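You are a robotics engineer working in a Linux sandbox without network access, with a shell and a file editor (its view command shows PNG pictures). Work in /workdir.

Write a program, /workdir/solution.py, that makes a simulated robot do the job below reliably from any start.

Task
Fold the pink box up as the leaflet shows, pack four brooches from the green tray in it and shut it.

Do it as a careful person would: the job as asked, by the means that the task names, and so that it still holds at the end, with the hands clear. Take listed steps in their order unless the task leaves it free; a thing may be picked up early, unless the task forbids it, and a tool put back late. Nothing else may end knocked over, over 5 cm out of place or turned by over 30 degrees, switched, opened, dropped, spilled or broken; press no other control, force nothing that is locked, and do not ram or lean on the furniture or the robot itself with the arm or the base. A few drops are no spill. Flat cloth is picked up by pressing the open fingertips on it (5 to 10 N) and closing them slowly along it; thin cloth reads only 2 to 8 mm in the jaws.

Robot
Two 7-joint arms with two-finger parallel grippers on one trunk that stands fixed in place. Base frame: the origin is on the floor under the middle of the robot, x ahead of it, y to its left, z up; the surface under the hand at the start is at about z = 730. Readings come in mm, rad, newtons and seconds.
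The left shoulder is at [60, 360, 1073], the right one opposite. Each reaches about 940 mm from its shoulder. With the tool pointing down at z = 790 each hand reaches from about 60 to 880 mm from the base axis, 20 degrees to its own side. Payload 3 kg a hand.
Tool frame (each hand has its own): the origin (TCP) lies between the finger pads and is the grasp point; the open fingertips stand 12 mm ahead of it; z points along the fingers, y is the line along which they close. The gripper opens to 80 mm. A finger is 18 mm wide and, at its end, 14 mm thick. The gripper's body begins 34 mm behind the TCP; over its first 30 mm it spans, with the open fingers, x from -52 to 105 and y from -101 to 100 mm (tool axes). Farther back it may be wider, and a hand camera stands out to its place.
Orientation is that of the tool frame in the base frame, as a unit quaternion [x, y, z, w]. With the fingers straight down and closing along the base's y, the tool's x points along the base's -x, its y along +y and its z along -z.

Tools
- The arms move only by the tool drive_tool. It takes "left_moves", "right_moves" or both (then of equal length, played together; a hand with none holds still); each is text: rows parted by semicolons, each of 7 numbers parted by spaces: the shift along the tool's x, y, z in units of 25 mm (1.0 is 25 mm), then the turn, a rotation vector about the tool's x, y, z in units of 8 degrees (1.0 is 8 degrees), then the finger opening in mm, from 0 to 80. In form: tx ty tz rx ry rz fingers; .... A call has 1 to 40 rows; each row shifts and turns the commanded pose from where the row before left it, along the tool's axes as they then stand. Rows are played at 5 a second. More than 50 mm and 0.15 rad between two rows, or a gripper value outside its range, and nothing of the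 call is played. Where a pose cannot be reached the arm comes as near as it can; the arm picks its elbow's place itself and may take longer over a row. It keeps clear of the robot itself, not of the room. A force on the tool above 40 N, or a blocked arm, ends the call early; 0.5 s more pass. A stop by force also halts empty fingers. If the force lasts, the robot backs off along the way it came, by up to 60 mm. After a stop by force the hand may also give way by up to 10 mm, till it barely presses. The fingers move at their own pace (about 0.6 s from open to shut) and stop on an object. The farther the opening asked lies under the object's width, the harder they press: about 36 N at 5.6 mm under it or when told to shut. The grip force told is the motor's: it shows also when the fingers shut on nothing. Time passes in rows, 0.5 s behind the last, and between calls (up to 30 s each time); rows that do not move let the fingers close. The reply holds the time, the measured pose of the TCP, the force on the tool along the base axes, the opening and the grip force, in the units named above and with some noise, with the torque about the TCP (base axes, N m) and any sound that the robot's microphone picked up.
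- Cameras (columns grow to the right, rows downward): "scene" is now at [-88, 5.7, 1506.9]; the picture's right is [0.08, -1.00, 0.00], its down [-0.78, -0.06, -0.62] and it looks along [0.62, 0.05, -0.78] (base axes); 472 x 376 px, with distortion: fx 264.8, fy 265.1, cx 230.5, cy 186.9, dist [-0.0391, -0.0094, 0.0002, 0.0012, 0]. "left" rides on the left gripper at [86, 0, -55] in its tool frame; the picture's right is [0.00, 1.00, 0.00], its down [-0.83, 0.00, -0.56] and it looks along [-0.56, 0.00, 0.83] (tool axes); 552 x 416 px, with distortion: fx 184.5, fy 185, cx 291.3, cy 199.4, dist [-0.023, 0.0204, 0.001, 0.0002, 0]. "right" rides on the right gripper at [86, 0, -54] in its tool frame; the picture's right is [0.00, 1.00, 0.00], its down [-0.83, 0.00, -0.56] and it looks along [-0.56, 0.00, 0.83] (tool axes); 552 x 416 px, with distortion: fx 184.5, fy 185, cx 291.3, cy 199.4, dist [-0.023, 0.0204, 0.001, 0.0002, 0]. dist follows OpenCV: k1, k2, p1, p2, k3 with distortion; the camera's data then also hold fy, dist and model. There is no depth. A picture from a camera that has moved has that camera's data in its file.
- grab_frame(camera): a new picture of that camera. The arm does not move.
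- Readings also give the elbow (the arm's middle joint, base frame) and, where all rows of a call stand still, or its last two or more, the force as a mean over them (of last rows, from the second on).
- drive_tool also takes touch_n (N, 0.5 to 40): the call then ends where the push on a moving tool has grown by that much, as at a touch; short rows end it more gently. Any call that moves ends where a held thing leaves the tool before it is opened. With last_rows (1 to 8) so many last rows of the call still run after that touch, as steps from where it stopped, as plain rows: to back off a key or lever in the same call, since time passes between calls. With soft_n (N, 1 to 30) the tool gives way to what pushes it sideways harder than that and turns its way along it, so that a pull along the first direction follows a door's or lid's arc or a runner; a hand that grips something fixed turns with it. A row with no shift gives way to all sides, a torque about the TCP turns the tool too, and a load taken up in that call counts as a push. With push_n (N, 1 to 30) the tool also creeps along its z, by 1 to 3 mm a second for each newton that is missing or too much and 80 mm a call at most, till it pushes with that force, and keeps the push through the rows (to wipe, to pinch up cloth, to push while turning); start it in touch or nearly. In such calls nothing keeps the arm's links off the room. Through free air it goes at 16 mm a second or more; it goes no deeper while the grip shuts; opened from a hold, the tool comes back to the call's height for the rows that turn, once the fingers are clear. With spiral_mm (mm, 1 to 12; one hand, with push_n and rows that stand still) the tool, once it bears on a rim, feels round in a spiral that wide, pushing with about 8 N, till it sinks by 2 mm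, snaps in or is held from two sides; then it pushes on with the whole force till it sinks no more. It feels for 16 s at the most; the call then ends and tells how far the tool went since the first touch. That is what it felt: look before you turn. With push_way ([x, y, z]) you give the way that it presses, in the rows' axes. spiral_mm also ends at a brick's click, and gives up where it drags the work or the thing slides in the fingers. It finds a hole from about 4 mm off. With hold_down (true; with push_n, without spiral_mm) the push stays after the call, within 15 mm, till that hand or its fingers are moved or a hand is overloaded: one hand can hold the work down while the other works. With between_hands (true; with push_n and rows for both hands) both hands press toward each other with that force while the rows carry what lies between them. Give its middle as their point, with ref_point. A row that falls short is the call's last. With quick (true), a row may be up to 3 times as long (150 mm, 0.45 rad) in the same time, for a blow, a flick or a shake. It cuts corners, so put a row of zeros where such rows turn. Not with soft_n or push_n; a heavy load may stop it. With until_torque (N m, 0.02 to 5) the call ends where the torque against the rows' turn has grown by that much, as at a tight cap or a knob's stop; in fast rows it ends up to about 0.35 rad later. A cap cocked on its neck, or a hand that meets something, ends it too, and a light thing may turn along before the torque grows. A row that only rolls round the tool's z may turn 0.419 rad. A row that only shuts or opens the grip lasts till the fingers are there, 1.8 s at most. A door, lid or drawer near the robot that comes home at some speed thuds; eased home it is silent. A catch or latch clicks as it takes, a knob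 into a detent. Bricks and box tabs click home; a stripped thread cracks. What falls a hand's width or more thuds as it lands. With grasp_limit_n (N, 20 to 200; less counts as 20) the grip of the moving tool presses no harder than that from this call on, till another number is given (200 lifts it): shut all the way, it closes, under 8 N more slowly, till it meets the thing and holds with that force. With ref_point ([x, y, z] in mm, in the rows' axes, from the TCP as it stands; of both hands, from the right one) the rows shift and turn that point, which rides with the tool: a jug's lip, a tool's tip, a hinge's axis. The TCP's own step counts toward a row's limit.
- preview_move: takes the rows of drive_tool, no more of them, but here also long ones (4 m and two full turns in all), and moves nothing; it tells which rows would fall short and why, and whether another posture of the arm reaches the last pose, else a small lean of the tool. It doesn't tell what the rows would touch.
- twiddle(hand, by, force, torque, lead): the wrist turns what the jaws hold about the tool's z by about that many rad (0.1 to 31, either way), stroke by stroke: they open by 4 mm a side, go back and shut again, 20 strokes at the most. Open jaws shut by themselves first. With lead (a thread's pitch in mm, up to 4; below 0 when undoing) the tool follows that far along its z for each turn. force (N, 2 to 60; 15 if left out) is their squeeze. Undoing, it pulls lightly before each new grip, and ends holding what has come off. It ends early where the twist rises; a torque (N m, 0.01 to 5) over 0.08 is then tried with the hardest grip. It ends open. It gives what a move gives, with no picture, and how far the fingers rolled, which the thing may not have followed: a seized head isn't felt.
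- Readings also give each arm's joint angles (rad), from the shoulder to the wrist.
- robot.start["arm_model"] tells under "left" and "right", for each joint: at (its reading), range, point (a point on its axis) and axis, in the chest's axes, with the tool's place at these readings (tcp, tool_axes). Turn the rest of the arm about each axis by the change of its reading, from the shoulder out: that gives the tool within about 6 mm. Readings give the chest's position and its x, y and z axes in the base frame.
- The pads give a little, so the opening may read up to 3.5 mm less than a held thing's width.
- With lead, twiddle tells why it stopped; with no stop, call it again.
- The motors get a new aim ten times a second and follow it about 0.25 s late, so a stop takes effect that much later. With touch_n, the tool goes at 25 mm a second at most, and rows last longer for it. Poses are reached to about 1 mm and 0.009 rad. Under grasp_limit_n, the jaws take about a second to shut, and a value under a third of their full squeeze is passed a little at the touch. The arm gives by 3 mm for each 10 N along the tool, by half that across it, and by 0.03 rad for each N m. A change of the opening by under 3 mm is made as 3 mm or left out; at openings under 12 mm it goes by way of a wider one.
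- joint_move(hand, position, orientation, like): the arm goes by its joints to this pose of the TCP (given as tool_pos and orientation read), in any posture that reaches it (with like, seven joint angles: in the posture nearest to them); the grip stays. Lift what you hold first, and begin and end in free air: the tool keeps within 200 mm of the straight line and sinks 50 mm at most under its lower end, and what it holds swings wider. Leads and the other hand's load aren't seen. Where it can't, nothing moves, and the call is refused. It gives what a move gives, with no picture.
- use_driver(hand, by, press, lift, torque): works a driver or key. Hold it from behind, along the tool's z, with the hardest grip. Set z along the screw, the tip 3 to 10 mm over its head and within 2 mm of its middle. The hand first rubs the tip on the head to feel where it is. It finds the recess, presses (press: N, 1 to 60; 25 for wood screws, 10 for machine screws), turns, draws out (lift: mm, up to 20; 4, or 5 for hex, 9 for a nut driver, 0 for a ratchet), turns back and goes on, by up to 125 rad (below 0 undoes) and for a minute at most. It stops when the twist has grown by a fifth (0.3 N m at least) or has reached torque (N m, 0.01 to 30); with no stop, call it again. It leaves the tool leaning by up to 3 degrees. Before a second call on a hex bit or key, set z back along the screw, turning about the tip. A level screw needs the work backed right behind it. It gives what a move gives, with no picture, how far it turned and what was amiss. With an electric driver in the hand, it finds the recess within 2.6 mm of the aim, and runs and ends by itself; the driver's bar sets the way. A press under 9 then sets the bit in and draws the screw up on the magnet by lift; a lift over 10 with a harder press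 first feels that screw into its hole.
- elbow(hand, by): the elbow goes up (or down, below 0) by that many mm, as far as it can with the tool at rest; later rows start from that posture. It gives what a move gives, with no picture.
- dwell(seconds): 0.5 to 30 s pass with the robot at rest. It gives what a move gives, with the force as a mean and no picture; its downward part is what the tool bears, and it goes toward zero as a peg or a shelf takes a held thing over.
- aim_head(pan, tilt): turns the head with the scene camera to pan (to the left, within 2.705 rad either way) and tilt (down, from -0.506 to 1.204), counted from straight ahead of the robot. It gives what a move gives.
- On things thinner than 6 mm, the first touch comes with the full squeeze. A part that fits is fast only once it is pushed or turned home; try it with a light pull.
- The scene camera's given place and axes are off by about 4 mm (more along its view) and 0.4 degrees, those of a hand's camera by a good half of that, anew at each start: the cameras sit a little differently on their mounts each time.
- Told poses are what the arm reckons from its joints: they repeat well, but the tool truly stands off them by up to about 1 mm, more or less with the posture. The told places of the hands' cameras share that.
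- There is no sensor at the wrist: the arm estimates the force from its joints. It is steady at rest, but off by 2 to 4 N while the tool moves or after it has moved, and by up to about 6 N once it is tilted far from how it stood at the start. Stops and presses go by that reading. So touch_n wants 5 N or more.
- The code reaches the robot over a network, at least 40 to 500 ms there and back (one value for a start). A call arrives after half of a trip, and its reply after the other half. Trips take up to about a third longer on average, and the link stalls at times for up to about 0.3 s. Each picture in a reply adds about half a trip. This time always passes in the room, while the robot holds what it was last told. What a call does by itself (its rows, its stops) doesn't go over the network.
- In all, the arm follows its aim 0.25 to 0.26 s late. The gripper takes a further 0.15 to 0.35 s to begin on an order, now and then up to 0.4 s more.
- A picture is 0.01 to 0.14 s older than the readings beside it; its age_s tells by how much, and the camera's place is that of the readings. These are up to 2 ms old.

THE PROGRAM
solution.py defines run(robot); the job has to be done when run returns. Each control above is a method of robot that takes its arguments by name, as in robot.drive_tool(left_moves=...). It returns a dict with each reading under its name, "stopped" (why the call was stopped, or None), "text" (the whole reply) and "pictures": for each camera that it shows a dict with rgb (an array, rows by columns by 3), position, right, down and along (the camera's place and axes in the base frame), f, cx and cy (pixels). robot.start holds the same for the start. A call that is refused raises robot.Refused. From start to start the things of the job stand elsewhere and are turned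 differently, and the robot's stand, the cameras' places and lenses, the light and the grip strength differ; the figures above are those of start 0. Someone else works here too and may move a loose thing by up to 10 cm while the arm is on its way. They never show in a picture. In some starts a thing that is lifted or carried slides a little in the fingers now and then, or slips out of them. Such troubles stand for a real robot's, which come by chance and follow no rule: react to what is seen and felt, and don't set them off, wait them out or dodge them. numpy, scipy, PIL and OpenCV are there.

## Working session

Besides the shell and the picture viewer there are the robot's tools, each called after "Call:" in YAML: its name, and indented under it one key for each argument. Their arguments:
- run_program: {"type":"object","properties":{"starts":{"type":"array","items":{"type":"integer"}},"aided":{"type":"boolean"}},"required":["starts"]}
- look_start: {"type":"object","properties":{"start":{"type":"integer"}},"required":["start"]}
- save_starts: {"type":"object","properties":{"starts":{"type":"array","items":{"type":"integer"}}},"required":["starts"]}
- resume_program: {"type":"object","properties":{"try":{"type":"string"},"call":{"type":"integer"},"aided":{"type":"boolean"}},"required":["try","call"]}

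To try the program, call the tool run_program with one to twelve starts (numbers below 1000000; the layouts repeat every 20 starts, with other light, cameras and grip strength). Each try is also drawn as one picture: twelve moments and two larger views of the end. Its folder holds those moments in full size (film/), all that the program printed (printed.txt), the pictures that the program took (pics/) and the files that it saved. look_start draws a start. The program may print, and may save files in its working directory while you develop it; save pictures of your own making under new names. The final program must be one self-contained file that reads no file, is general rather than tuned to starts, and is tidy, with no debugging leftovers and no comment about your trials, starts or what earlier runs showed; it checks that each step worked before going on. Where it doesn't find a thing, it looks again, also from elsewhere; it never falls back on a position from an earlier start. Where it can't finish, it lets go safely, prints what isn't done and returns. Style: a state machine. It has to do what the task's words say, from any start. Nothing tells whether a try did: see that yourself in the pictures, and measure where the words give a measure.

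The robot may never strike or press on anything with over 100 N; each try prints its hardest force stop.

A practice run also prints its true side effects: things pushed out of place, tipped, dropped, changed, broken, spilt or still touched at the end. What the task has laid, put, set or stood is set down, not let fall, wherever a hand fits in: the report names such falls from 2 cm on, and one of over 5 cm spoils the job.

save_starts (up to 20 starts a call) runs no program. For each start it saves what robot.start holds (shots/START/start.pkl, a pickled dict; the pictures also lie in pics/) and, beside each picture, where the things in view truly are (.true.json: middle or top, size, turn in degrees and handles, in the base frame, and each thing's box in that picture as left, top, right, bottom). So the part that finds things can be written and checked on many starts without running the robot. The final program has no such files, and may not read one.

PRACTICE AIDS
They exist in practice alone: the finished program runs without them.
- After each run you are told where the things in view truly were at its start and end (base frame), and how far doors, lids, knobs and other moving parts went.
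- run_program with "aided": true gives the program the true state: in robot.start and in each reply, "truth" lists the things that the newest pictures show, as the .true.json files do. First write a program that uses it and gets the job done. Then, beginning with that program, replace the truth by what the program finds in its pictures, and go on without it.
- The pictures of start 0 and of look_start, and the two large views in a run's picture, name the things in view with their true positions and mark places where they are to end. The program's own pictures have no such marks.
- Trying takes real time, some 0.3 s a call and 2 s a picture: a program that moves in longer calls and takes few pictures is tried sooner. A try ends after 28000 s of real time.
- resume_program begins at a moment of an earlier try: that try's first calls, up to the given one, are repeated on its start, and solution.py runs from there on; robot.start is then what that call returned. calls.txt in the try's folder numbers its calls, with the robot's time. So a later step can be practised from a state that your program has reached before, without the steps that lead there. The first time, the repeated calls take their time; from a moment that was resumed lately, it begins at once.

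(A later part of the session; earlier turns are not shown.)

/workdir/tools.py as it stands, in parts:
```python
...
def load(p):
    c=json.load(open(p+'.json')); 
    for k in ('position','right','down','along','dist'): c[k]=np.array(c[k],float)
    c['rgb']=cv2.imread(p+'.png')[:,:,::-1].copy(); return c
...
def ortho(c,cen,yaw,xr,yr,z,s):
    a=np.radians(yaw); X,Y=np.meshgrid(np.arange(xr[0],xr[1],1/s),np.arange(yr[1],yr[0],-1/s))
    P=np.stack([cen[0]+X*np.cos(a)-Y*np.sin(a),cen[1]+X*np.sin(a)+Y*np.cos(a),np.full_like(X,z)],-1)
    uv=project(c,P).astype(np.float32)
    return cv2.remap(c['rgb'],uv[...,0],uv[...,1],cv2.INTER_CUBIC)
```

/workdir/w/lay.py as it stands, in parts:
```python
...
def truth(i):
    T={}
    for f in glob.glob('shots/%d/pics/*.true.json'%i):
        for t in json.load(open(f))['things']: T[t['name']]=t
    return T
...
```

```bash
cd /workdir; cat steps.py
```

```text
HAND={1:'left',-1:'right'}
def across(e,t): return Rx(-e*t)@Rz(-90*e)@DOWN
def along(e,t): return Rx(-e*t)@DOWN
def both(b,e,mine,other,**kw): return b.go(**{HAND[e]:mine,HAND[-e]:other},**kw)
def one(b,e,w,**kw): return b.go(**{HAND[e]:w},**kw)
def side(b,F,sg,top=174):
    e=sg
    RH=along(-e,22); offh=(0,-e*14,12); H=(-sg*30,-e*32)
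    RR=across(e,24); off=(8,-14*sg*e,11)
    def Q(u,z,v): return F.tip((sg*u,e*v,z),RR,off)
    def P(r,th,v=35,dz=0):
        t=np.radians(th)
        return Q(81.5+r*np.cos(t)+np.sin(t),1.5+r*np.sin(t)-np.cos(t)+dz,v)
    both(b,e,[F.tip((sg*100,e*170,130),RR,off)],[F.tip((H[0],-e*170,130),RH,offh)])
    both(b,e,[P(58,0,dz=80)],[F.tip((*H,80),RH,offh)])
    both(b,e,[P(58,0,dz=10)],[F.tip((*H,10),RH,offh)])
    both(b,e,[P(52,0)],[F.tip((*H,-7),RH,offh)],step=3)
    one(b,e,[P(45,0)],step=2); show(b,F,'pre')
    one(b,e,[P(45,t) for t in np.arange(3,61,3)]); show(b,F,'60',hands=[HAND[e]])
    one(b,e,[Q(135,38,35),Q(138,10,50),Q(125,10,50),Q(112,24,50),Q(95,33,50)]+[P(np.interp(t,[80,130],[37,43]),t,50) for t in np.arange(80,top+1,5)]+[P(43,top,50)],step=6); show(b,F,'top',hands=[HAND[e]])
    one(b,e,[P(42,t,50) for t in np.arange(top,74,-10)]+[Q(100,45,50)],step=8); show(b,F,'  rel',hands=[])
    both(b,e,[Q(100,90,50),Q(100,110,150)],[F.tip((*H,80),RH,offh),F.tip((H[0],-e*150,110),RH,offh)])
def ear(b,F,sg,e):
    RH=across(-e,20); RR=across(e,20)
    def Hd(u,z,o,v=40): return F.tip((sg*u,-e*v,z),RH,(0,0,0),o)
    def Q(u,v,z,o): # middle of the inner fingertip
        return F.tip((sg*u,e*v,z),RR,(0,-sg*e*(o/2+7),12),o)
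    def P(a,r,o,z=16):
        t=np.radians(a); return Q(81.5-r*np.sin(t),68+r*np.cos(t),z,o)
    both(b,e,[P(-80,40,14,90)],[Hd(81.5,90,30)])
    both(b,e,[P(-80,40,14)],[Hd(81.5,34,30)],step=20)
    one(b,-e,[Hd(81.5,34,0)]*3); show(b,F,'held',hands=[])
    one(b,e,[P(a,40,np.interp(a,[-20,20,90],[14,20,56])) for a in np.arange(-70,131,10)]); show(b,F,'130',hands=[HAND[e]])
    one(b,e,[P(a,40,np.interp(a,[-20,20,90],[14,20,56])) for a in (120,105,90,75)]+[P(60,42,44,30),P(60,42,44,90)],step=20); show(b,F,'rel',hands=[])
    one(b,-e,[Hd(81.5,34,30)]*3+[Hd(81.5,90,30)],step=15)
def front(b,F,sg=1,U=42):
    RH=across(1,22)
    def Hd(u,z,o,v=40): return F.tip((sg*u,v,z),RH,(0,0,0),o)
    def Q(v,z,tilt,o=0): return F.tip((U,v,z),Rx(tilt)@DOWN,(0,o/2+14,12),o)
    def T(th,r=103):
        t=np.radians(th); return Q(-71.5-r*np.cos(t)-np.interp(th,[10,40],[1,0]),1.5+r*np.sin(t)-12,np.interp(th,[10,40],[5,25]))
    b.go(left=[Hd(82,100,30,100)],right=[Q(-195,120,5)])
    b.go(left=[Hd(82,90,30),Hd(82,34,30)],right=[Q(-190,15,5)],step=20)
    b.go(left=[Hd(82,34,0)]*3); show(b,F,'held')
    b.go(left=[Hd(82,54,0)],right=[Q(-186,4,5)],step=5); show(b,F,'up')
    b.go(right=[T(8)],step=3); show(b,F,'8')
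    b.go(left=[Hd(82,z,0) for z in np.linspace(52,33,8)],right=[T(t) for t in np.arange(9,31,3)]); show(b,F,'30')
    b.go(right=[T(t) for t in np.arange(33,51,3)]); show(b,F,'50')
    b.go(right=[T(t) for t in np.arange(51,76,3)]); show(b,F,'75')
    b.go(right=[Q(-72.5,82,25)],step=4); show(b,F,'90')
def roll(b,F):
    def S(psi,r=30):
        tilt=np.interp(psi,[-60,-10,90],[0,22,25]); t=np.radians(tilt); a=np.radians(psi)
        k=np.radians(np.interp(psi,[0,90],[0,90]))
        hinge=V(-71.5+7*np.cos(k),50.5+7*np.sin(k))
        d=V(np.cos(a),np.sin(a)); n=V(-np.sin(a),np.cos(a)); y=V(np.cos(t),np.sin(t))
        mid=hinge+d*r+n*(1.5+7*abs(y@n))
        pad=mid-7*y
        o=float(np.clip((pad[0]+73.5)/np.cos(t),40 if psi>10 else 0,80)) if psi<70 else 20
        return F.tip((42,pad[0],pad[1]),Rx(tilt)@DOWN,(0,o/2,12),o)
    for a0,a1 in ((90,60),(60,30),(30,0),(0,-30),(-30,-60),(-60,-80)):
        b.go(right=[S(p,33) for p in np.arange(a0-5,a1-1,-5)]); show(b,F,'psi %d o %.0f'%(a1,b.last['right_opening']))
        if a1==0:
            RH=across(1,22)
            b.go(left=[F.tip((82,40,34),RH,(0,0,0),30)]*3+[F.tip((82,40,90),RH,(0,0,0),30),F.tip((82,150,120),RH,(0,0,0),30)],step=25); show(b,F,'free')
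    b.go(right=[F.tip((42,-68,14),DOWN,(0,0,12),o) for o in (14,14,14,0,0,0)]); show(b,F,'shut o %.1f'%b.last['right_opening'])
    b.go(right=[F.tip((42,-68,14),DOWN,(0,0,12),o) for o in (40,40,40)]); show(b,F,'open')
def lidhold(b,F,z=-7,v=150):
    RH=across(-1,24)
    return F.tip((-10,v,z),RH,(8,0,12))


def crease(b,F,hand,Q1,Q,out,L,zend=6,key=None,top=None):
    """Q(a,z): pose with the finger's corner a mm outside the hinge, z high; out: outward unit vector (base)"""
    go=lambda w,**k: b.go(**{hand:w},**k)
    err=lambda: b.pose(hand)[0]-b.cmd[hand][0]
    go([Q1(L-12,70),Q1(L-12,10)],step=30); b.trim(hand)
    go([Q1(L-12,0)],step=2); zt=err()[2]-3+1.0; print('z %.1f'%zt,b.force(hand))
    go([Q1(L-12,8),Q1(L+9,8)],step=10); z=zt-err()[2]
    go([Q1(L+9,z+2),Q1(L+8,z)],step=1.5); e0=err(); f0=b.force(hand)
    a=L+8; s=0
    for i in range(10):
        a-=2
        if s<3: z-=0.6*np.clip(z+err()[2]-zt,-1,1)
        go([Q1(a,z)],step=2)
        de=(err()-e0)@out; df=(b.force(hand)-f0)@out; s=0.5*(df+4.5*de)
        if s>9: break
    print('  real',round(z+err()[2]-zt,1))
    pre=err()@out; h=a+pre-L
    print('  hinge',round(h,1),'pre',round(pre,1))
    r=L-max(pre,2.5)
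    def P(r,th,dz,Q=Q):
        t=np.radians(th); return Q(h+r*np.cos(t)+np.sin(t),1.5+r*np.sin(t)-1.5*np.cos(t)+dz)
    go([P(r,t,z,Q1) for t in np.arange(4,57,4)]); show(b,F,'56',keys=key,hands=[hand])
    go([P(L+9,50,0,Q1),Q1(h+L+18,30),Q(h+L+18,24),Q(h+L+11,12),Q(h+L+8,4),Q(h+L,4)],step=8); show(b,F,'out',keys=key,hands=[hand])
    go([P(L-1.5,t,-12) for t in np.arange(24,73,6)]); show(b,F,'72',keys=key,hands=[hand])
    zz=0.66*L
    if top:
        a=h+(zz-1.5)/np.tan(np.radians(top))+1.5/np.sin(np.radians(top))
        go([Q(a,zz)],step=3); show(b,F,'top',keys=key,hands=[hand])
        go([Q(h+L,zz),Q(h+L,80)],step=10); show(b,F,'rel',keys=key,hands=[]); return
    go([Q(h,zz),Q(h-0.5*L,zz),Q(h-L+3,zz-3)],step=5); show(b,F,'b',keys=key,hands=[hand])
    for z in np.arange(16,zend-1,-4):
        go([Q(h-L-1,z)],step=3); show(b,F,'z %d'%z,keys=key,hands=[hand])
    go([Q(h-L-1,22),Q(h-0.5*L,L),Q(h,L+12),Q(h,80)],step=10); show(b,F,'rel',keys=key,hands=[])
def wing(b,F,sg,zend=8,top=None):
    Q=lambda t: lambda a,z: F.tip((sg*(76.7+a),216,z),across(1,t),(9,-14*sg,12))
    crease(b,F,'left',Q(24),Q(24),F.R@V(sg,0,0),39,zend=zend,key='rlw llw',top=top)
def flap(b,F,top=None):
    Q1=lambda a,z: F.tip((40,254+a,z),DOWN,(0,-14,12))
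    Q=lambda a,z: F.tip((40,254+a,z),across(1,np.interp(a,[-30,0],[24,0])),(-9,0,12))
    crease(b,F,'left',Q1,Q,F.R@V(0,1,0),39.5,zend=12,key='lf',top=top)
def fronthold(F,z,u=-25): return F.tip((u,-70,z),across(-1,28),(9,0,12))
def lidpose(F,tb,tl,s,t,lift=0,u=53,o=80):
    a=np.radians(tb+tl); d=V(np.cos(a),np.sin(a)); n=V(np.sin(a),-np.cos(a))
    p=V(71.5,1.5)+49*V(np.cos(np.radians(tb)),np.sin(np.radians(tb)))+(1.5+lift)*n
    upper=tb+tl<180-t
    p=p+d*(s if upper else s-18)
    return F.tip((u,*p),across(1,t),(-9 if upper else 9,-(o/2+7),12),o)
def raise_wing(b,F):
    def W(al,o,up=0):
        p=V(0,71.5,1.5)+Rx(al)@V(78,134,24+up)
        return F.tip(p,across(1,22-0.8*al),(0,0,0),o)
    b.go(left=[W(0,30,70)],right=[fronthold(F,100),fronthold(F,60)])
    b.go(left=[W(0,30)],step=20); b.go(right=[fronthold(F,45)],step=3)
    b.go(left=[W(0,0)]*3); show(b,F,'pinch',keys='bw lid rlw lf')
    for a0 in (0,15,30):
        b.go(left=[W(a,0) for a in np.arange(a0+3,a0+16,3)]); show(b,F,'al %d'%(a0+15),keys='bw lid rlw lf')
    b.go(left=[W(45,0),W(40,0),W(35,0),W(30,0),W(25,0)]);show(b,F,'back',keys='bw lid rlw lf')
    b.go(left=[W(25,30)]*3+[W(25,30,60)],step=20); show(b,F,'free',keys='bw lid rlw lf')
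def backwall(b,F):
    K='bw lid lf'
    def H(phi,o,up=0):
        R=Rx(phi); return F.tip(V(0,-73,0)+R@V(0,5,34+up),R@DOWN,(0,0,0),o)
    def C(v,z,t=30): return F.tip((100,v,z),across(1,t),(-9,0,12),80)
    def A(r,g,t=30): return C(71.5+r*np.cos(np.radians(g)),1.5+r*np.sin(np.radians(g)),t)
    b.go(left=[C(285,100),C(285,35)],right=[H(0,30,60)])
    b.go(right=[H(0,30)],step=20); b.go(right=[H(0,0)]*3); show(b,F,'pinch o%.1f'%b.last['right_opening'],keys=K)
    b.go(right=[H(p,0) for p in range(2,16,2)]); show(b,F,'tipped',keys=K)
    b.go(left=[C(236,35)],step=15); show(b,F,'under',keys=K)
    b.go(right=[H(p,0) for p in range(12,-1,-2)]); show(b,F,'down',keys=K)
    for g0 in (12,32,52):
        b.go(left=[A(np.interp(g,[12,60,80],[168,158,150]),g) for g in np.arange(g0+4,g0+21,4)]); show(b,F,'g %d'%(g0+20),keys=K)
    for v,z in ((100,120),(92,90),(84,65),(78,60),(73,58),(70,58)):
        b.go(left=[C(v,z)],step=8); show(b,F,'at %d %d'%(v,z),keys=K)
    b.go(left=[C(100,90),C(160,120),C(230,130)],step=15); show(b,F,'rel',keys=K)
    b.go(right=[H(0,30)]*3+[H(0,30,60)],step=20); show(b,F,'free',keys=K)
def earmore(b,F,sg,e,ofin):
    RH=across(-e,20); RR=across(e,20); K='rbe lbe rs ls'
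    def Hd(u,z,o,v=35): return F.tip((sg*u,-e*v,z),RH,(0,0,0),o)
    def Q(u,v,z,o): return F.tip((sg*u,e*v,z),RR,(0,-sg*e*(o/2+7),12),o)
    def P(a,r,o,z=16):
        t=np.radians(a); return Q(81.5-r*np.sin(t),68+r*np.cos(t),z,o)
    both(b,e,[P(45,40,36,90)],[Hd(81.5,90,30)])
    both(b,e,[P(45,40,36)],[Hd(81.5,34,30)],step=20)
    one(b,-e,[Hd(81.5,34,0)]*3); show(b,F,'held',keys=K,hands=[])
    one(b,e,[P(a,40,np.interp(a,[-20,20,90],[14,20,56])) for a in np.arange(50,131,10)]); show(b,F,'130',keys=K,hands=[HAND[e]])
    one(b,e,[Q(83-ofin-7,42,16,ofin)]*3,step=5); show(b,F,'pinch %.1f'%b.last['left_opening'],keys=K,hands=[HAND[e]])
    one(b,e,[P(130,40,56)]*3+[P(a,40,np.interp(a,[-20,20,90],[14,20,56])) for a in (120,105,90,75)]+[P(60,42,44,30),P(60,42,44,90)],step=20); show(b,F,'rel',keys=K,hands=[])
    one(b,-e,[Hd(81.5,34,30)]*3+[Hd(81.5,90,30)],step=15)
def straddle(F,tb,tl,s,ui,rho,t=30,o=80,lift=0):
    """inner pad's tip edge on the lid at (ui,s); hand rolled by rho about the lid's long axis"""
    a=np.radians(tb+tl); d=V(0,np.cos(a),np.sin(a)); n=V(0,np.sin(a),-np.cos(a))
    R=Rot.from_rotvec(-d*np.radians(rho)).as_matrix()@across(1,t)
    p=V(ui,71.5,1.5)+49*V(0,np.cos(np.radians(tb)),np.sin(np.radians(tb)))+d*s
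    off=V(0,-o/2,12)
    cs=np.array([(x,-o/2-y,12) for x in (-9,9) for y in (0,14)])
    low=((cs-off)@R.T@n).min()
    return F.tip(p+(1.5+lift-low)*n,R,off,o)
def e2(a): return V(np.cos(np.radians(a)),np.sin(np.radians(a)))
def lidA(F,tb,a,s,t,o=60,lift=0):
    """left hand, jaws along v: the leading finger's tip on the lid, s from its hinge"""
    p=V(71.5,1.5)+49*e2(tb)+s*e2(a)+(1.5+lift+max(0,14*np.sin(np.radians(180-a-t))))*e2(a-90)
    return F.tip((6,*p),along(1,t),(0,-o/2,12),o)
def lidAB(F,tb,a,o=60,zb=40):
    """trailing finger behind the back wall, leading finger on the lid"""
    B=V(71.5,1.5)+zb*e2(tb)+1.5*e2(tb-90); H=V(71.5,1.5)+49*e2(tb)
    depth=(H+1.5*e2(a-90)-B)@e2(a-90)
    t=180-a+np.degrees(np.arcsin(depth/o))
    return F.tip((6,*B),along(1,t),(0,o/2,12),o)
def flapP(F,tb,a,w,d=24,t=30):
    p=V(71.5,1.5)+49*e2(tb)+133.5*e2(a)+d*e2(a+w)+1.5*e2(a+w-90)
    return F.tip((-8,*p),across(-1,t),(-9,-47,12),80)
def shut(b,F):
    K='bw lid lf rlw llw'; o=80
    def A(r,g): return F.tip((0,*(V(71.5,1.5)+r*e2(g))),along(1,40),(0,-o/2-14,12),o)
    def hold(z,v=-68): return F.tip((0,v,z),across(-1,40),(9,-47,12),80)
    def C(v,z): return F.tip((-8,v,z),across(-1,30),(-9,-47,12),80)
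    b.go(left=[A(215,32),A(168,27)],right=[hold(120),hold(62)]); b.trim('left'); b.trim('right')
    b.go(right=[hold(45)],step=3); show(b,F,'hold',keys=K)
    b.go(left=[A(np.interp(g,[27,60,80],[168,162,160]),g) for g in np.arange(32,89,4)]); show(b,F,'g88',keys=K)
    b.go(left=[lidA(F,89,a,np.interp(a,[95,110,135],[108,98,78]),40,o) for a in range(95,136,5)],step=10); show(b,F,'a135',keys=K)
    b.go(left=[lidAB(F,89,a,o) for a in (140,144,148,150)],step=4); show(b,F,'a150',keys=K)
    b.go(right=[hold(56),hold(66,-95),C(-95,100)],step=10); show(b,F,'away',keys=K)
    b.go(left=[lidAB(F,89,154,o)],right=[flapP(F,89,152,60)],step=5); show(b,F,'near',keys=K)
    b.go(right=[flapP(F,89,152,w) for w in range(67,113,5)],step=3); show(b,F,'in',keys=K)
    for a0 in (152,160):
        b.go(left=[lidAB(F,89,a+2,o) for a in range(a0+2,a0+9,2)],right=[flapP(F,89,a,113,d=np.interp(a,[152,168],[26,17])) for a in range(a0+2,a0+9,2)]); show(b,F,'a%d'%(a0+8),keys=K)
    look(b,'right')
    b.go(right=[C(-80,70),C(-140,100)],step=8); show(b,F,'off',keys=K)
    for a in (174,178,182,186):
        b.go(left=[lidAB(F,90,a,o)],step=2,turn=0.03); show(b,F,'a%d'%a,keys=K,hands=['left'])
    p,R=b.cmd['left']
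    b.go(left=[(p+F.R@V(0,4,8),R,o)],step=3); show(b,F,'rel',keys=K,hands=[])
    b.go(left=[(p+F.R@V(0,20,70),R,o)],step=10); show(b,F,'rel',keys=K,hands=[])
    b.last=b.r.dwell(seconds=5); show(b,F,'dw',keys=K,hands=[])
```

```bash
cd /workdir; cat tools.py; cat w/arm.py; cat w/geom.py; cat w/lay.py; cat w/p.sh
```

```text
import numpy as np, cv2, json
def load(p):
    c=json.load(open(p+'.json')); 
    for k in ('position','right','down','along','dist'): c[k]=np.array(c[k],float)
    c['rgb']=cv2.imread(p+'.png')[:,:,::-1].copy(); return c
def project(c,P):
    d=np.asarray(P,float)-c['position']
    z=d@c['along']; x=d@c['right']/z; y=d@c['down']/z
    k1,k2,p1,p2,k3=c['dist']; r2=x*x+y*y
    g=1+k1*r2+k2*r2*r2+k3*r2**3
    u=x*g+2*p1*x*y+p2*(r2+2*x*x); v=y*g+p1*(r2+2*y*y)+2*p2*x*y
    return np.stack([c['f']*u+c['cx'],c['fy']*v+c['cy']],-1)
def ortho(c,cen,yaw,xr,yr,z,s):
    a=np.radians(yaw); X,Y=np.meshgrid(np.arange(xr[0],xr[1],1/s),np.arange(yr[1],yr[0],-1/s))
    P=np.stack([cen[0]+X*np.cos(a)-Y*np.sin(a),cen[1]+X*np.sin(a)+Y*np.cos(a),np.full_like(X,z)],-1)
    uv=project(c,P).astype(np.float32)
    return cv2.remap(c['rgb'],uv[...,0],uv[...,1],cv2.INTER_CUBIC)
import numpy as np,pickle,sys
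sys.path.insert(0,'/workdir/w')
from scipy.spatial.transform import Rotation as Rot
from scipy.spatial import cKDTree
import geom
M=pickle.load(open('/workdir/shots/17/start.pkl','rb'))['arm_model']
CH=np.array([0,0,1073.1])
def fk(h,q):
    m=M[h]; P=np.array(m['point'],float); A=np.array(m['axis'],float); A/=np.linalg.norm(A,axis=1)[:,None]
    t=np.array(m['tcp'],float); T=np.array(m['tool_axes'],float).T
    for i in range(7):
        R=Rot.from_rotvec(A[i]*(q[i]-m['at'][i])).as_matrix()
        P[i+1:]=(P[i+1:]-P[i])@R.T+P[i]; A[i+1:]=A[i+1:]@R.T; t=R@(t-P[i])+P[i]; T=R@T
    return P+CH,A,t+CH,T
def spheres(h,q):
    P,A,t,T=fk(h,q); s=1 if h=='right' else -1
    out=[]
    def cap(n,a,b,r):
        for k in np.linspace(0,1,max(2,int(np.linalg.norm(b-a)/15))): out.append((n,a+(b-a)*k,r))
    W=P[4]; ax5=A[4]*(1 if h=='right' else -1); y=A[5]*s
    cap('upper',P[1],P[2],62); cap('elbow',P[3]-60*A[3],P[3]+60*A[3],58)
    cap('fore',W-384*ax5,W-220*ax5,58)
    cap('beam',W-220*ax5+45*y,W-130*ax5+85*y,30);cap('beam',W-130*ax5+85*y,W+90*y,30)
    cap('house',W+20*y,W+82*y,48); cap('l6',W,W,50)
    z=T[:,2]; F=t-207*z
    cap('l6',W,F,46); cap('l7',F-35*z,F+70*z,46)
    return out,(t,T)
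def clear(ql,qr,ol=0,orr=0):
    L,pl=spheres('left',ql); R,pr=spheres('right',qr)
    def arr(S,p,o):
        W=geom.world((*p,o)); W.pop('wrist')
        n=[s[0] for s in S]; c=[s[1] for s in S]; r=[s[2] for s in S]
        for k,P in W.items():
            P=P[::5]; n+=[k]*len(P); c+=list(P); r+=[0]*len(P)
        return n,np.array(c),np.array(r)
    a,b=arr(L,pl,ol),arr(R,pr,orr)
    from scipy.spatial.distance import cdist
    D=cdist(a[1],b[1])-a[2][:,None]-b[2][None]
    i,j=np.unravel_index(D.argmin(),D.shape)
    return round(float(D[i,j])),a[0][i],b[0][j]
if __name__=='__main__':
    from log import load
    lim=float(sys.argv[2]) if len(sys.argv)>2 else 30
    for i,(r,c) in enumerate(load(sys.argv[1])):
        g=clear(r['left_joint angles'],r['right_joint angles'],r['left_opening'],r['right_opening'])
        if g[0]<lim or r['stopped']: print(i,r['t'],g,np.round(r['left_tool_pos']),np.round(r['right_tool_pos']),(r['stopped'] or '')[:60])
import numpy as np
from scipy.spatial import cKDTree
def loft(levels,step=4):
    P=[]
    zs=[l[0] for l in levels]
    for z in np.arange(zs[0],zs[-1]+0.01,step):
        x0,x1,y0,y1=[np.interp(z,zs,[l[i] for l in levels]) for i in (1,2,3,4)]
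        xs=np.linspace(x0,x1,int((x1-x0)/step)+2); ys=np.linspace(y0,y1,int((y1-y0)/step)+2)
        if z==zs[0] or z+step>zs[-1]: P+=[(x,y,-z) for x in xs for y in ys]
        else: P+=[(x,y,-z) for x in xs for y in (y0,y1)]+[(x,y,-z) for x in (x0,x1) for y in ys]
    return np.array(P)
def parts(o):
    h=o/2
    th=np.linspace(0,2*np.pi,60)
    d={'f+':loft([(-12,-9,9,h,h+14),(34,-10,10,h,h+26)],3),'f-':loft([(-12,-9,9,-h-14,-h),(34,-10,10,-h-26,-h)],3),
       'body':loft([(34,-16,16,-88,88),(48,-22,22,-102,102),(85,-31,31,-102,102),(112,-31,31,-95,95)]),
       'cam':loft([(44,80,95,-18,18),(70,72,108,-18,18),(85,82,92,-18,18)]),
       'mount':np.array([(x,0,-np.interp(x,[25,85],[92,68])) for x in np.arange(25,85,4)]),
       'block':loft([(42,-52,-29,-15,15),(85,-52,-29,-15,15)]),
       'wrist':np.array([(45*np.cos(t),45*np.sin(t),-z) for t in th for z in np.arange(112,260,5)])}
    return d
def world(pose): 
    p,R,o=pose; return {k:P@R.T+p for k,P in parts(o).items()}
def gap(a,b):
    A,B=world(a),world(b); best=(1e9,)
    for k,P in A.items():
        T=cKDTree(P)
        for l,Q in B.items():
            d=T.query(Q)[0].min()
            if d<best[0]: best=(round(d,1),k,l)
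    return best
def low(a):
    A=world(a); return {k:round(P[:,2].min()-730,1) for k,P in A.items() if k in('body','cam','block','f+','f-')}
import sys; sys.path.insert(0,'/workdir')
import json,glob,numpy as np,pickle
from tools import *
def rect(c,yaw,a,b):
    t=np.radians(yaw); R=np.array([[np.cos(t),-np.sin(t)],[np.sin(t),np.cos(t)]])
    return np.array([[a,b],[a,-b],[-a,-b],[-a,b]])@R.T+c[:2]
def truth(i):
    T={}
    for f in glob.glob('shots/%d/pics/*.true.json'%i):
        for t in json.load(open(f))['things']: T[t['name']]=t
    return T
if __name__=='__main__':
  for i in range(20):
    T=truth(i)
    b=T['pink box']; g=T.get('green tray'); l=[v for k,v in T.items() if 'leaflet' in k]
    G=rect(np.array(g['centre']),g['yaw'],85,85); k=G[:,1].argmax()
    s=''
    if l:
        l=l[0]; L=rect(np.array(l['centre']),l['yaw'],210,96.5); L=L[np.argsort(L[:,0])[:2]]; L=L[np.argsort(L[:,1])]; s='(%d %d) (%d %d)'%(*L[0],*L[1])
    c=load('shots/%d/pics/000_scene'%i)
    X,Y=np.meshgrid(np.arange(280,520,1.),np.arange(-330,-50,2.))
    uv=project(c,np.stack([X,Y,730+0*X],-1)).astype(np.float32)
    im=cv2.remap(c['rgb'],uv[...,0],uv[...,1],cv2.INTER_LINEAR).astype(float)
    w=np.median((im[...,0]-im[...,2])/(im.sum(-1)+10),0); d=np.convolve(w,[1]*4+[-1]*4,'same')[6:-6]
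    e=286+d.argmax()
    print(i,'box %d %d y%d'%(*b['centre'][:2],b['yaw']),'| edge',e,'| tray %d %d corner %d %d'%(*g['centre'][:2],*G[k]),'| leaflet',s, [k for k in T if 'pink box' not in k and k not in('brooch','green tray','box leaflet')])
  s=pickle.load(open('shots/0/start.pkl','rb')); print(s.keys()); print(s['arm_model']['right'])
#!/bin/bash
cat $(ls -d /workdir/runs/* | tail -${2:-1} | head -1)/printed.txt | cut -c1-${1:-250}
```

```bash
cd /workdir; cat > w/outline.py <<'E'
import sys; sys.path.insert(0,'/workdir')
from tools import *
import glob
print(glob.glob('runs/002_start0/pics/*'))
T=json.load(open('shots/0/pics/000_scene.true.json'))['things']
for t in T: print(t)
E
python3 w/outline.py | cut -c1-420
```

```text
['runs/002_start0/pics/015_right.json', 'runs/002_start0/pics/000_scene.png', 'runs/002_start0/pics/000_left.json', 'runs/002_start0/pics/015_right.png', 'runs/002_start0/pics/000_left.png', 'runs/002_start0/pics/003_left.json', 'runs/002_start0/pics/008_left.png', 'runs/002_start0/pics/010_left.json', 'runs/002_start0/pics/000_scene.json', 'runs/002_start0/pics/013_left.json', 'runs/002_start0/pics/013_left.png', 'r
{'name': 'pink box', 'centre': [476.0, 255.0, 731.0], 'size': [163.0, 143.0, 3.0], 'yaw': 5.0, 'tilt': 0, 'foot_top_z': [730.0, 733.0], 'box': [152, 177, 195, 213]}
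{'name': 'brooch', 'centre': [493.0, -148.0, 746.0], 'size': [37.0, 37.0, 24.0], 'yaw': 128.0, 'tilt': 0, 'foot_top_z': [734.0, 758.0], 'box': [281, 190, 292, 199]}
{'name': 'pink box inside', 'top': [476.0, 257.0, 733.0], 'size': [136.0, 106.0], 'yaw': 5.0}
{'name': 'brooch', 'centre': [552.0, -103.0, 746.0], 'size': [37.0, 37.0, 24.0], 'yaw': -152.0, 'tilt': 0, 'foot_top_z': [734.0, 758.0], 'box': [267, 176, 278, 186]}
{'name': 'brooch', 'centre': [539.0, -208.0, 746.0], 'size': [37.0, 37.0, 24.0], 'yaw': 168.0, 'tilt': 0, 'foot_top_z': [734.0, 758.0], 'box': [296, 181, 307, 190]}
{'name': 'brooch', 'centre': [599.0, -162.0, 746.0], 'size': [37.0, 37.0, 24.0], 'yaw': -112.0, 'tilt': 0, 'foot_top_z': [734.0, 758.0], 'box': [283, 168, 292, 178]}
{'name': 'pink box right side', 'centre': [582.0, 265.0, 731.0], 'moves': 'turns', 'axis': [0.09, -1.0, 0.0], 'pivot': [557.0, 263.0, 731.0], 'now': -0.0, 'shut_open': [90.0, 0.0], 'box': [160, 167, 196, 177]}
{'name': 'green tray', 'centre': [546.0, -155.0, 735.0], 'size': [170.0, 170.0, 10.0], 'yaw': -52.0, 'tilt': 0, 'foot_top_z': [730.0, 740.0], 'box': [256, 162, 318, 211]}
{'name': 'pink box right front ear', 'centre': [591.0, 168.0, 731.0], 'handles': [[588.0, 145.0, 731.0]], 'moves': 'turns', 'axis': [-1.0, -0.09, 0.0], 'pivot': [589.0, 197.0, 731.0], 'now': -0.0, 'shut_open': [90.0, 0.0], 'box': [195, 167, 211, 176]}
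{'name': 'box leaflet', 'centre': [824.0, 328.0, 863.0], 'size': [420.0, 193.0, 265.0], 'yaw': -75.0, 'tilt': 0, 'foot_top_z': [730.0, 995.0], 'box': [107, 64, 224, 153]}
{'name': 'pink box right back ear', 'centre': [573.0, 360.0, 731.0], 'handles': [[567.0, 381.0, 731.0]], 'moves': 'turns', 'axis': [1.0, 0.09, 0.0], 'pivot': [576.0, 333.0, 731.0], 'now': 0.0, 'shut_open': [90.0, 0.0], 'box': [145, 168, 161, 177]}
{'name': 'pink box front wall', 'centre': [485.0, 159.0, 731.0], 'moves': 'turns', 'axis': [-1.0, -0.09, 0.0], 'pivot': [483.0, 184.0, 731.0], 'now': -0.0, 'shut_open': [90.0, 0.0], 'box': [193, 176, 209, 213]}
{'name': 'pink box wall top', 'centre': [487.0, 132.0, 731.0], 'moves': 'turns', 'axis': [-1.0, -0.09, 0.0], 'pivot': [487.0, 135.0, 731.0], 'now': -0.0, 'shut_open': [90.0, 0.0], 'box': [207, 177, 210, 212]}
{'name': 'pink box inner wall', 'centre': [490.0, 104.0, 731.0], 'handles': [[491.0, 88.0, 731.0]], 'moves': 'turns', 'axis': [-1.0, -0.09, 0.0], 'pivot': [488.0, 128.0, 731.0], 'now': -0.0, 'shut_open': [90.0, 0.0], 'box': [209, 177, 223, 212]}
{'name': 'pink box back wall', 'centre': [467.0, 351.0, 731.0], 'moves': 'turns', 'axis': [1.0, 0.09, 0.0], 'pivot': [470.0, 327.0, 731.0], 'now': -0.0, 'shut_open': [90.0, 0.0], 'box': [138, 177, 159, 214]}
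{'name': 'pink t-shirt', 'centre': [876.0, -159.0, 762.0], 'corners': [[777.0, -115.0, 732.0], [947.0, -259.0, 734.0], [977.0, -210.0, 734.0], [829.0, -42.0, 738.0]], 'top_z': 841.0, 'own_corners': [[955.0, -155.0, 731.0], [883.0, -163.0, 731.0], [827.0, -61.0, 731.0], [931.0, -236.0, 731.0]], 'lies_open': 0.21, 'neck': [792.0, -137.0, 735.0], 'box': [257, 107, 304, 144]}
```

```bash
cd /workdir; cat > w/outline.py <<'E'
import sys; sys.path.insert(0,'/workdir')
from tools import *
ims=[]
for n in ('008','010','013'):
    c=load('runs/002_start0/pics/%s_left'%n); print(c['position'],c['along'],c['right'])
    s=2.5
    im=ortho(c,(476.3,255.5),5,(-150,150),(-190,310),733,s)
    for u in range(-150,151,10):
        x=int((u+150)*s); cv2.line(im,(x,0),(x,8 if u%50 else 20),(0,0,0),1)
    for v in range(-190,311,10):
        y=int((310-v)*s); cv2.line(im,(0,y),(8 if v%50 else 20,y),(0,0,0),1)
    ims.append(im)
cv2.imwrite('w/o.png',np.hstack(ims)[:,:,::-1])
E
python3 w/outline.py
```

```text
[ 471.3  294.  1034.9] [ 0.1593  0.002  -0.9873] [0.0015 1.     0.0023]
[451.9 154.4 915.2] [ 0.1596  0.0023 -0.9872] [0.0013 1.     0.0025]
[450.6 454.7 913.5] [ 0.1595 -0.0025 -0.9872] [ 0.0024  1.     -0.0021]
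```

View /workdir/w/o.png

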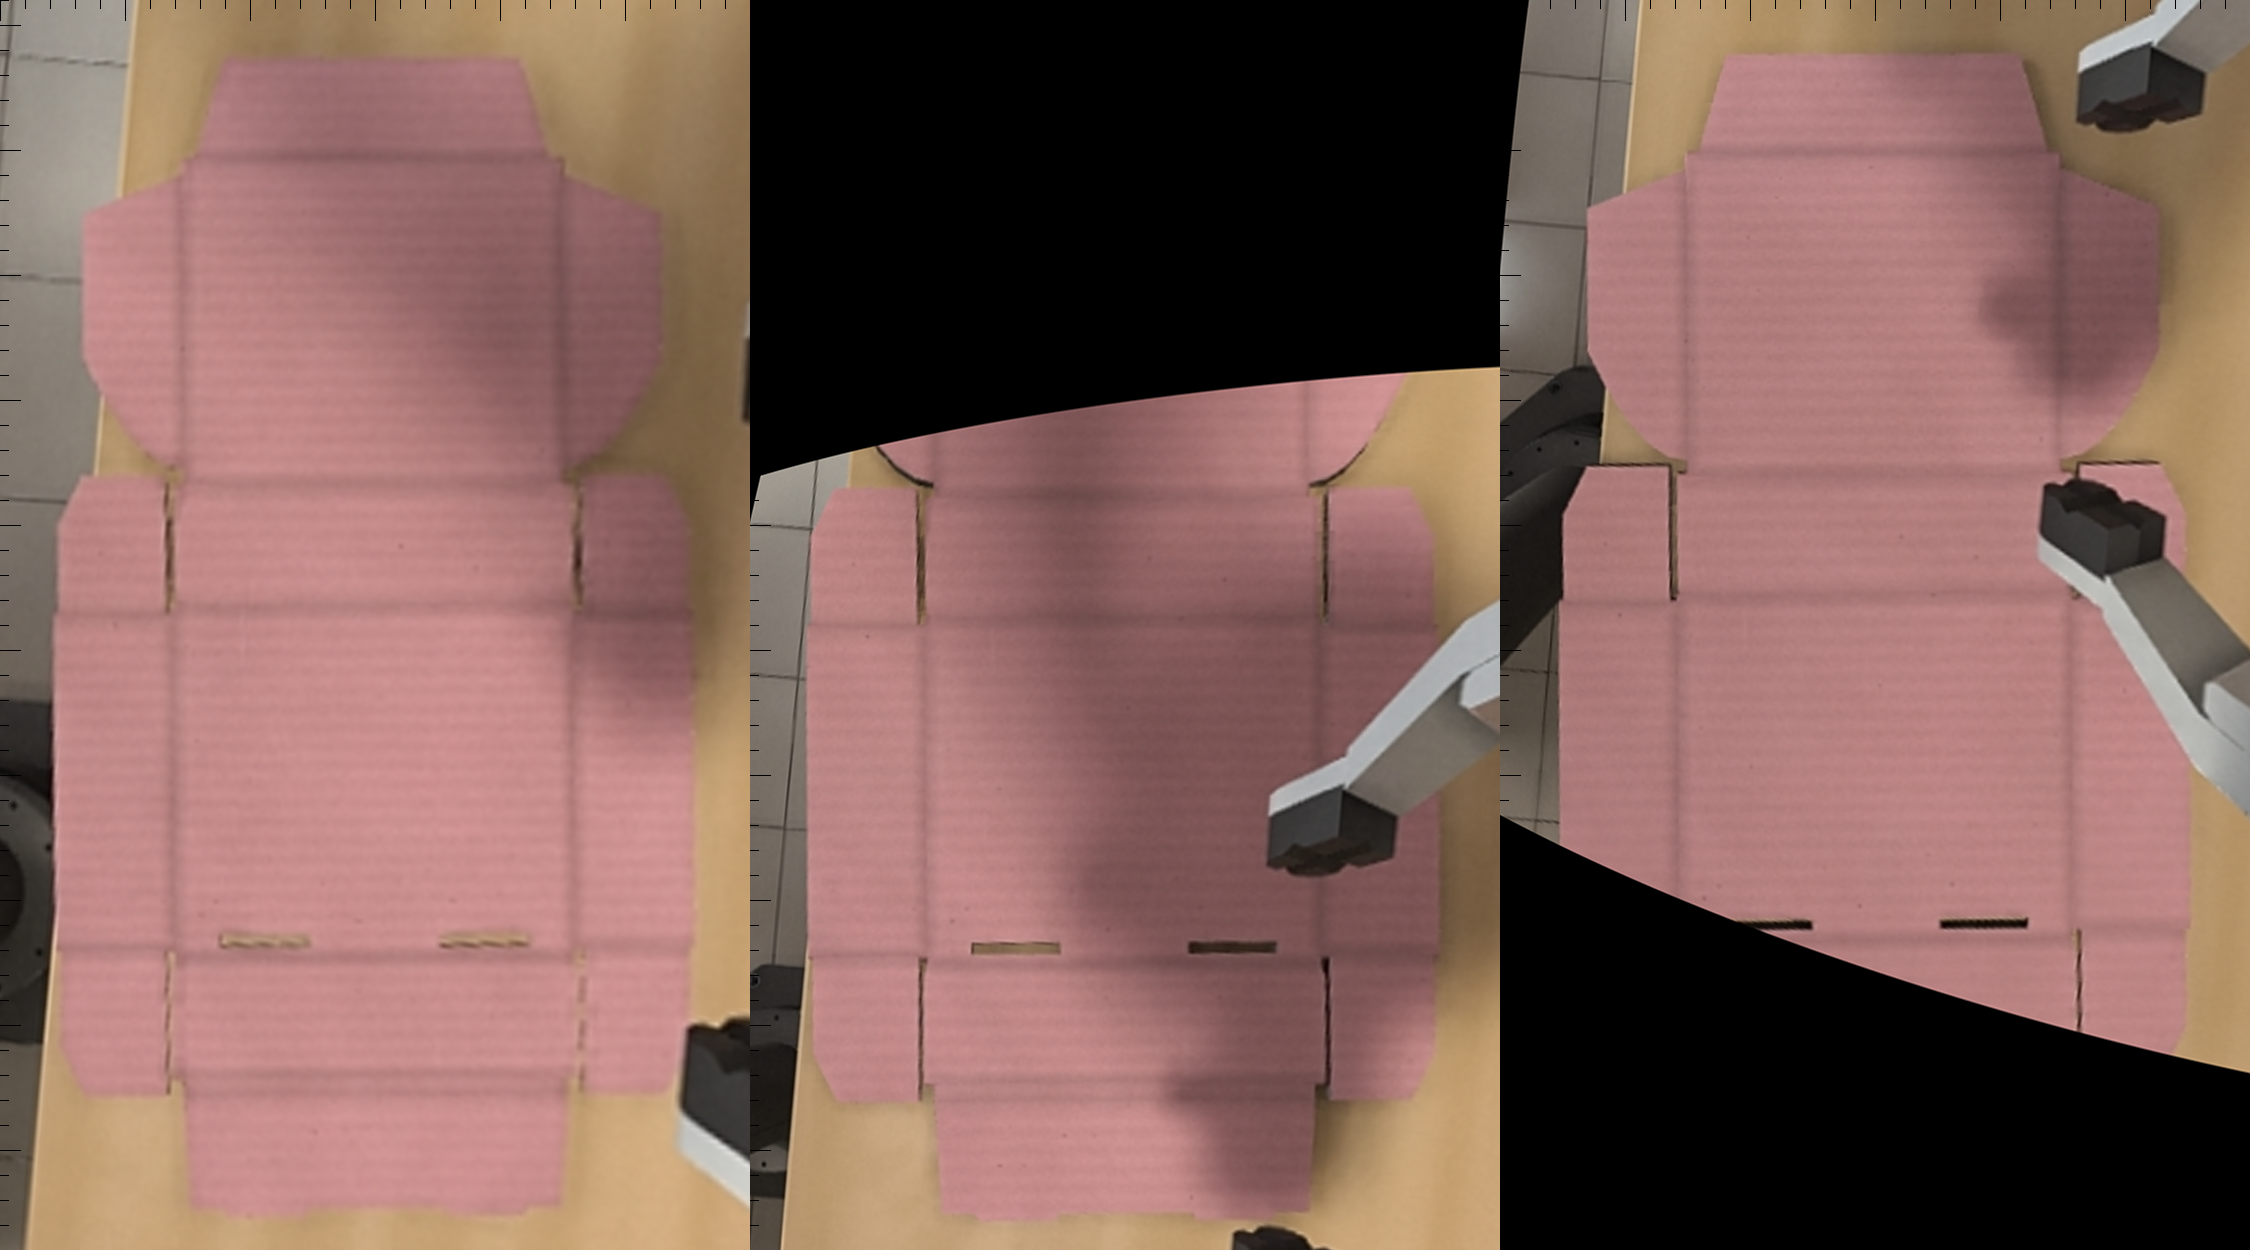

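```bash
cd /workdir; python3 w/lay.py | head -20 | cut -c1-200; for d in runs/*; do n=$(ls $d/pics/*.png 2>/dev/null | grep -v '/000_' | wc -l); [ $n -gt 0 ] && echo -n "$(basename $d):$n "; done; echo; cat w/log.py; python3 - <<'E'
import sys; sys.path.insert(0,'/workdir/w')
from lay import truth
print({tuple(truth(i)['pink box']['size']) for i in range(20)},{truth(i)['pink box']['foot_top_z'][0] for i in range(20)})
E
```

```text
0 box 476 255 y5 | edge 344 | tray 546 -155 corner 560 -35 | leaflet (785 100) (676 505) ['pink t-shirt']
1 box 528 312 y-12 | edge 330 | tray 631 -73 corner 706 20 | leaflet (730 153) (722 573) []
2 box 592 222 y-2 | edge 375 | tray 617 -170 corner 700 -83 | leaflet  []
3 box 651 265 y-7 | edge 341 | tray 647 -149 corner 594 -40 | leaflet  []
4 box 501 179 y-13 | edge 333 | tray 476 -183 corner 455 -64 | leaflet (684 -38) (721 379) []
5 box 504 180 y26 | edge 339 | tray 624 -175 corner 590 -59 | leaflet (726 63) (660 478) []
6 box 551 183 y5 | edge 344 | tray 585 -189 corner 637 -80 | leaflet  []
7 box 579 69 y-2 | edge 333 | tray 537 -295 corner 587 -186 | leaflet  []
002_start0:6 003_start0:5 004_start9:3 006_start17:2 007_start17:2 008_start17:2 009_start17:2 010_start17:2 011_start17:2 012_start17:2 013_start17:2 014_start17:2 015_start17:3 016_start17:2 017_start17:2 018_start17:2 019_start17:2 020_start17:2 021_start17:2 022_start17:2 023_start17:3 024_start17:2 025_start17:1 026_start17:1 027_start17:1 033_start17:2 034_start17:2 039_start17:4 046_start17:1 047_start17:1 
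import pickle,sys,glob
def load(d):
    out=[]
    with open(d+'/log.pkl','rb') as f:
        while True:
            try: out.append(pickle.load(f))
            except EOFError: return out
{(163.0, 143.0, 3.0)} {730.0}Traceback (most recent call last):
  File "/workdir/w/lay.py", line 16, in <module>
    G=rect(np.array(g['centre']),g['yaw'],85,85); k=G[:,1].argmax()
                    ~^^^^^^^^^^
TypeError: 'NoneType' object is not subscriptable
```

```bash
cd /workdir; cat > w/sc.py <<'E'
import sys; sys.path.insert(0,'/workdir')
from tools import *
import glob
fs=sys.argv[1:]
rows=[]
for f in fs:
    c=load(f[:-4]); im=cv2.GaussianBlur(c['rgb'].astype(np.float32),(0,0),0.6)+4
    a=np.log(im[...,0]/im[...,1]); b=np.log(im[...,2]/im[...,1]); s=a+0.55*b
    g=np.clip((s+0.1)/0.6*255,0,255).astype(np.uint8)
    rows.append(np.vstack([c['rgb'],np.dstack([g]*3)]))
cv2.imwrite('w/o.png',np.hstack(rows)[:,:,::-1])
E
ls runs/023_start17/pics runs/033_start17/pics runs/039_start17/pics runs/015_start17/pics| grep png | tr '\n' ' '
python3 w/sc.py $(ls runs/039_start17/pics/*.png | grep -v /000_ | grep -v scene| head -2) $(ls runs/015_start17/pics/*.png | grep -v /000_ | grep -v scene | head -2)
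```

```text
048_right.png 089_left.png 090_right.png 096_right.png 099_left.png 100_right.png 194_right.png 195_scene.png 224_right.png 225_scene.png 230_right.png 237_right.png 
```

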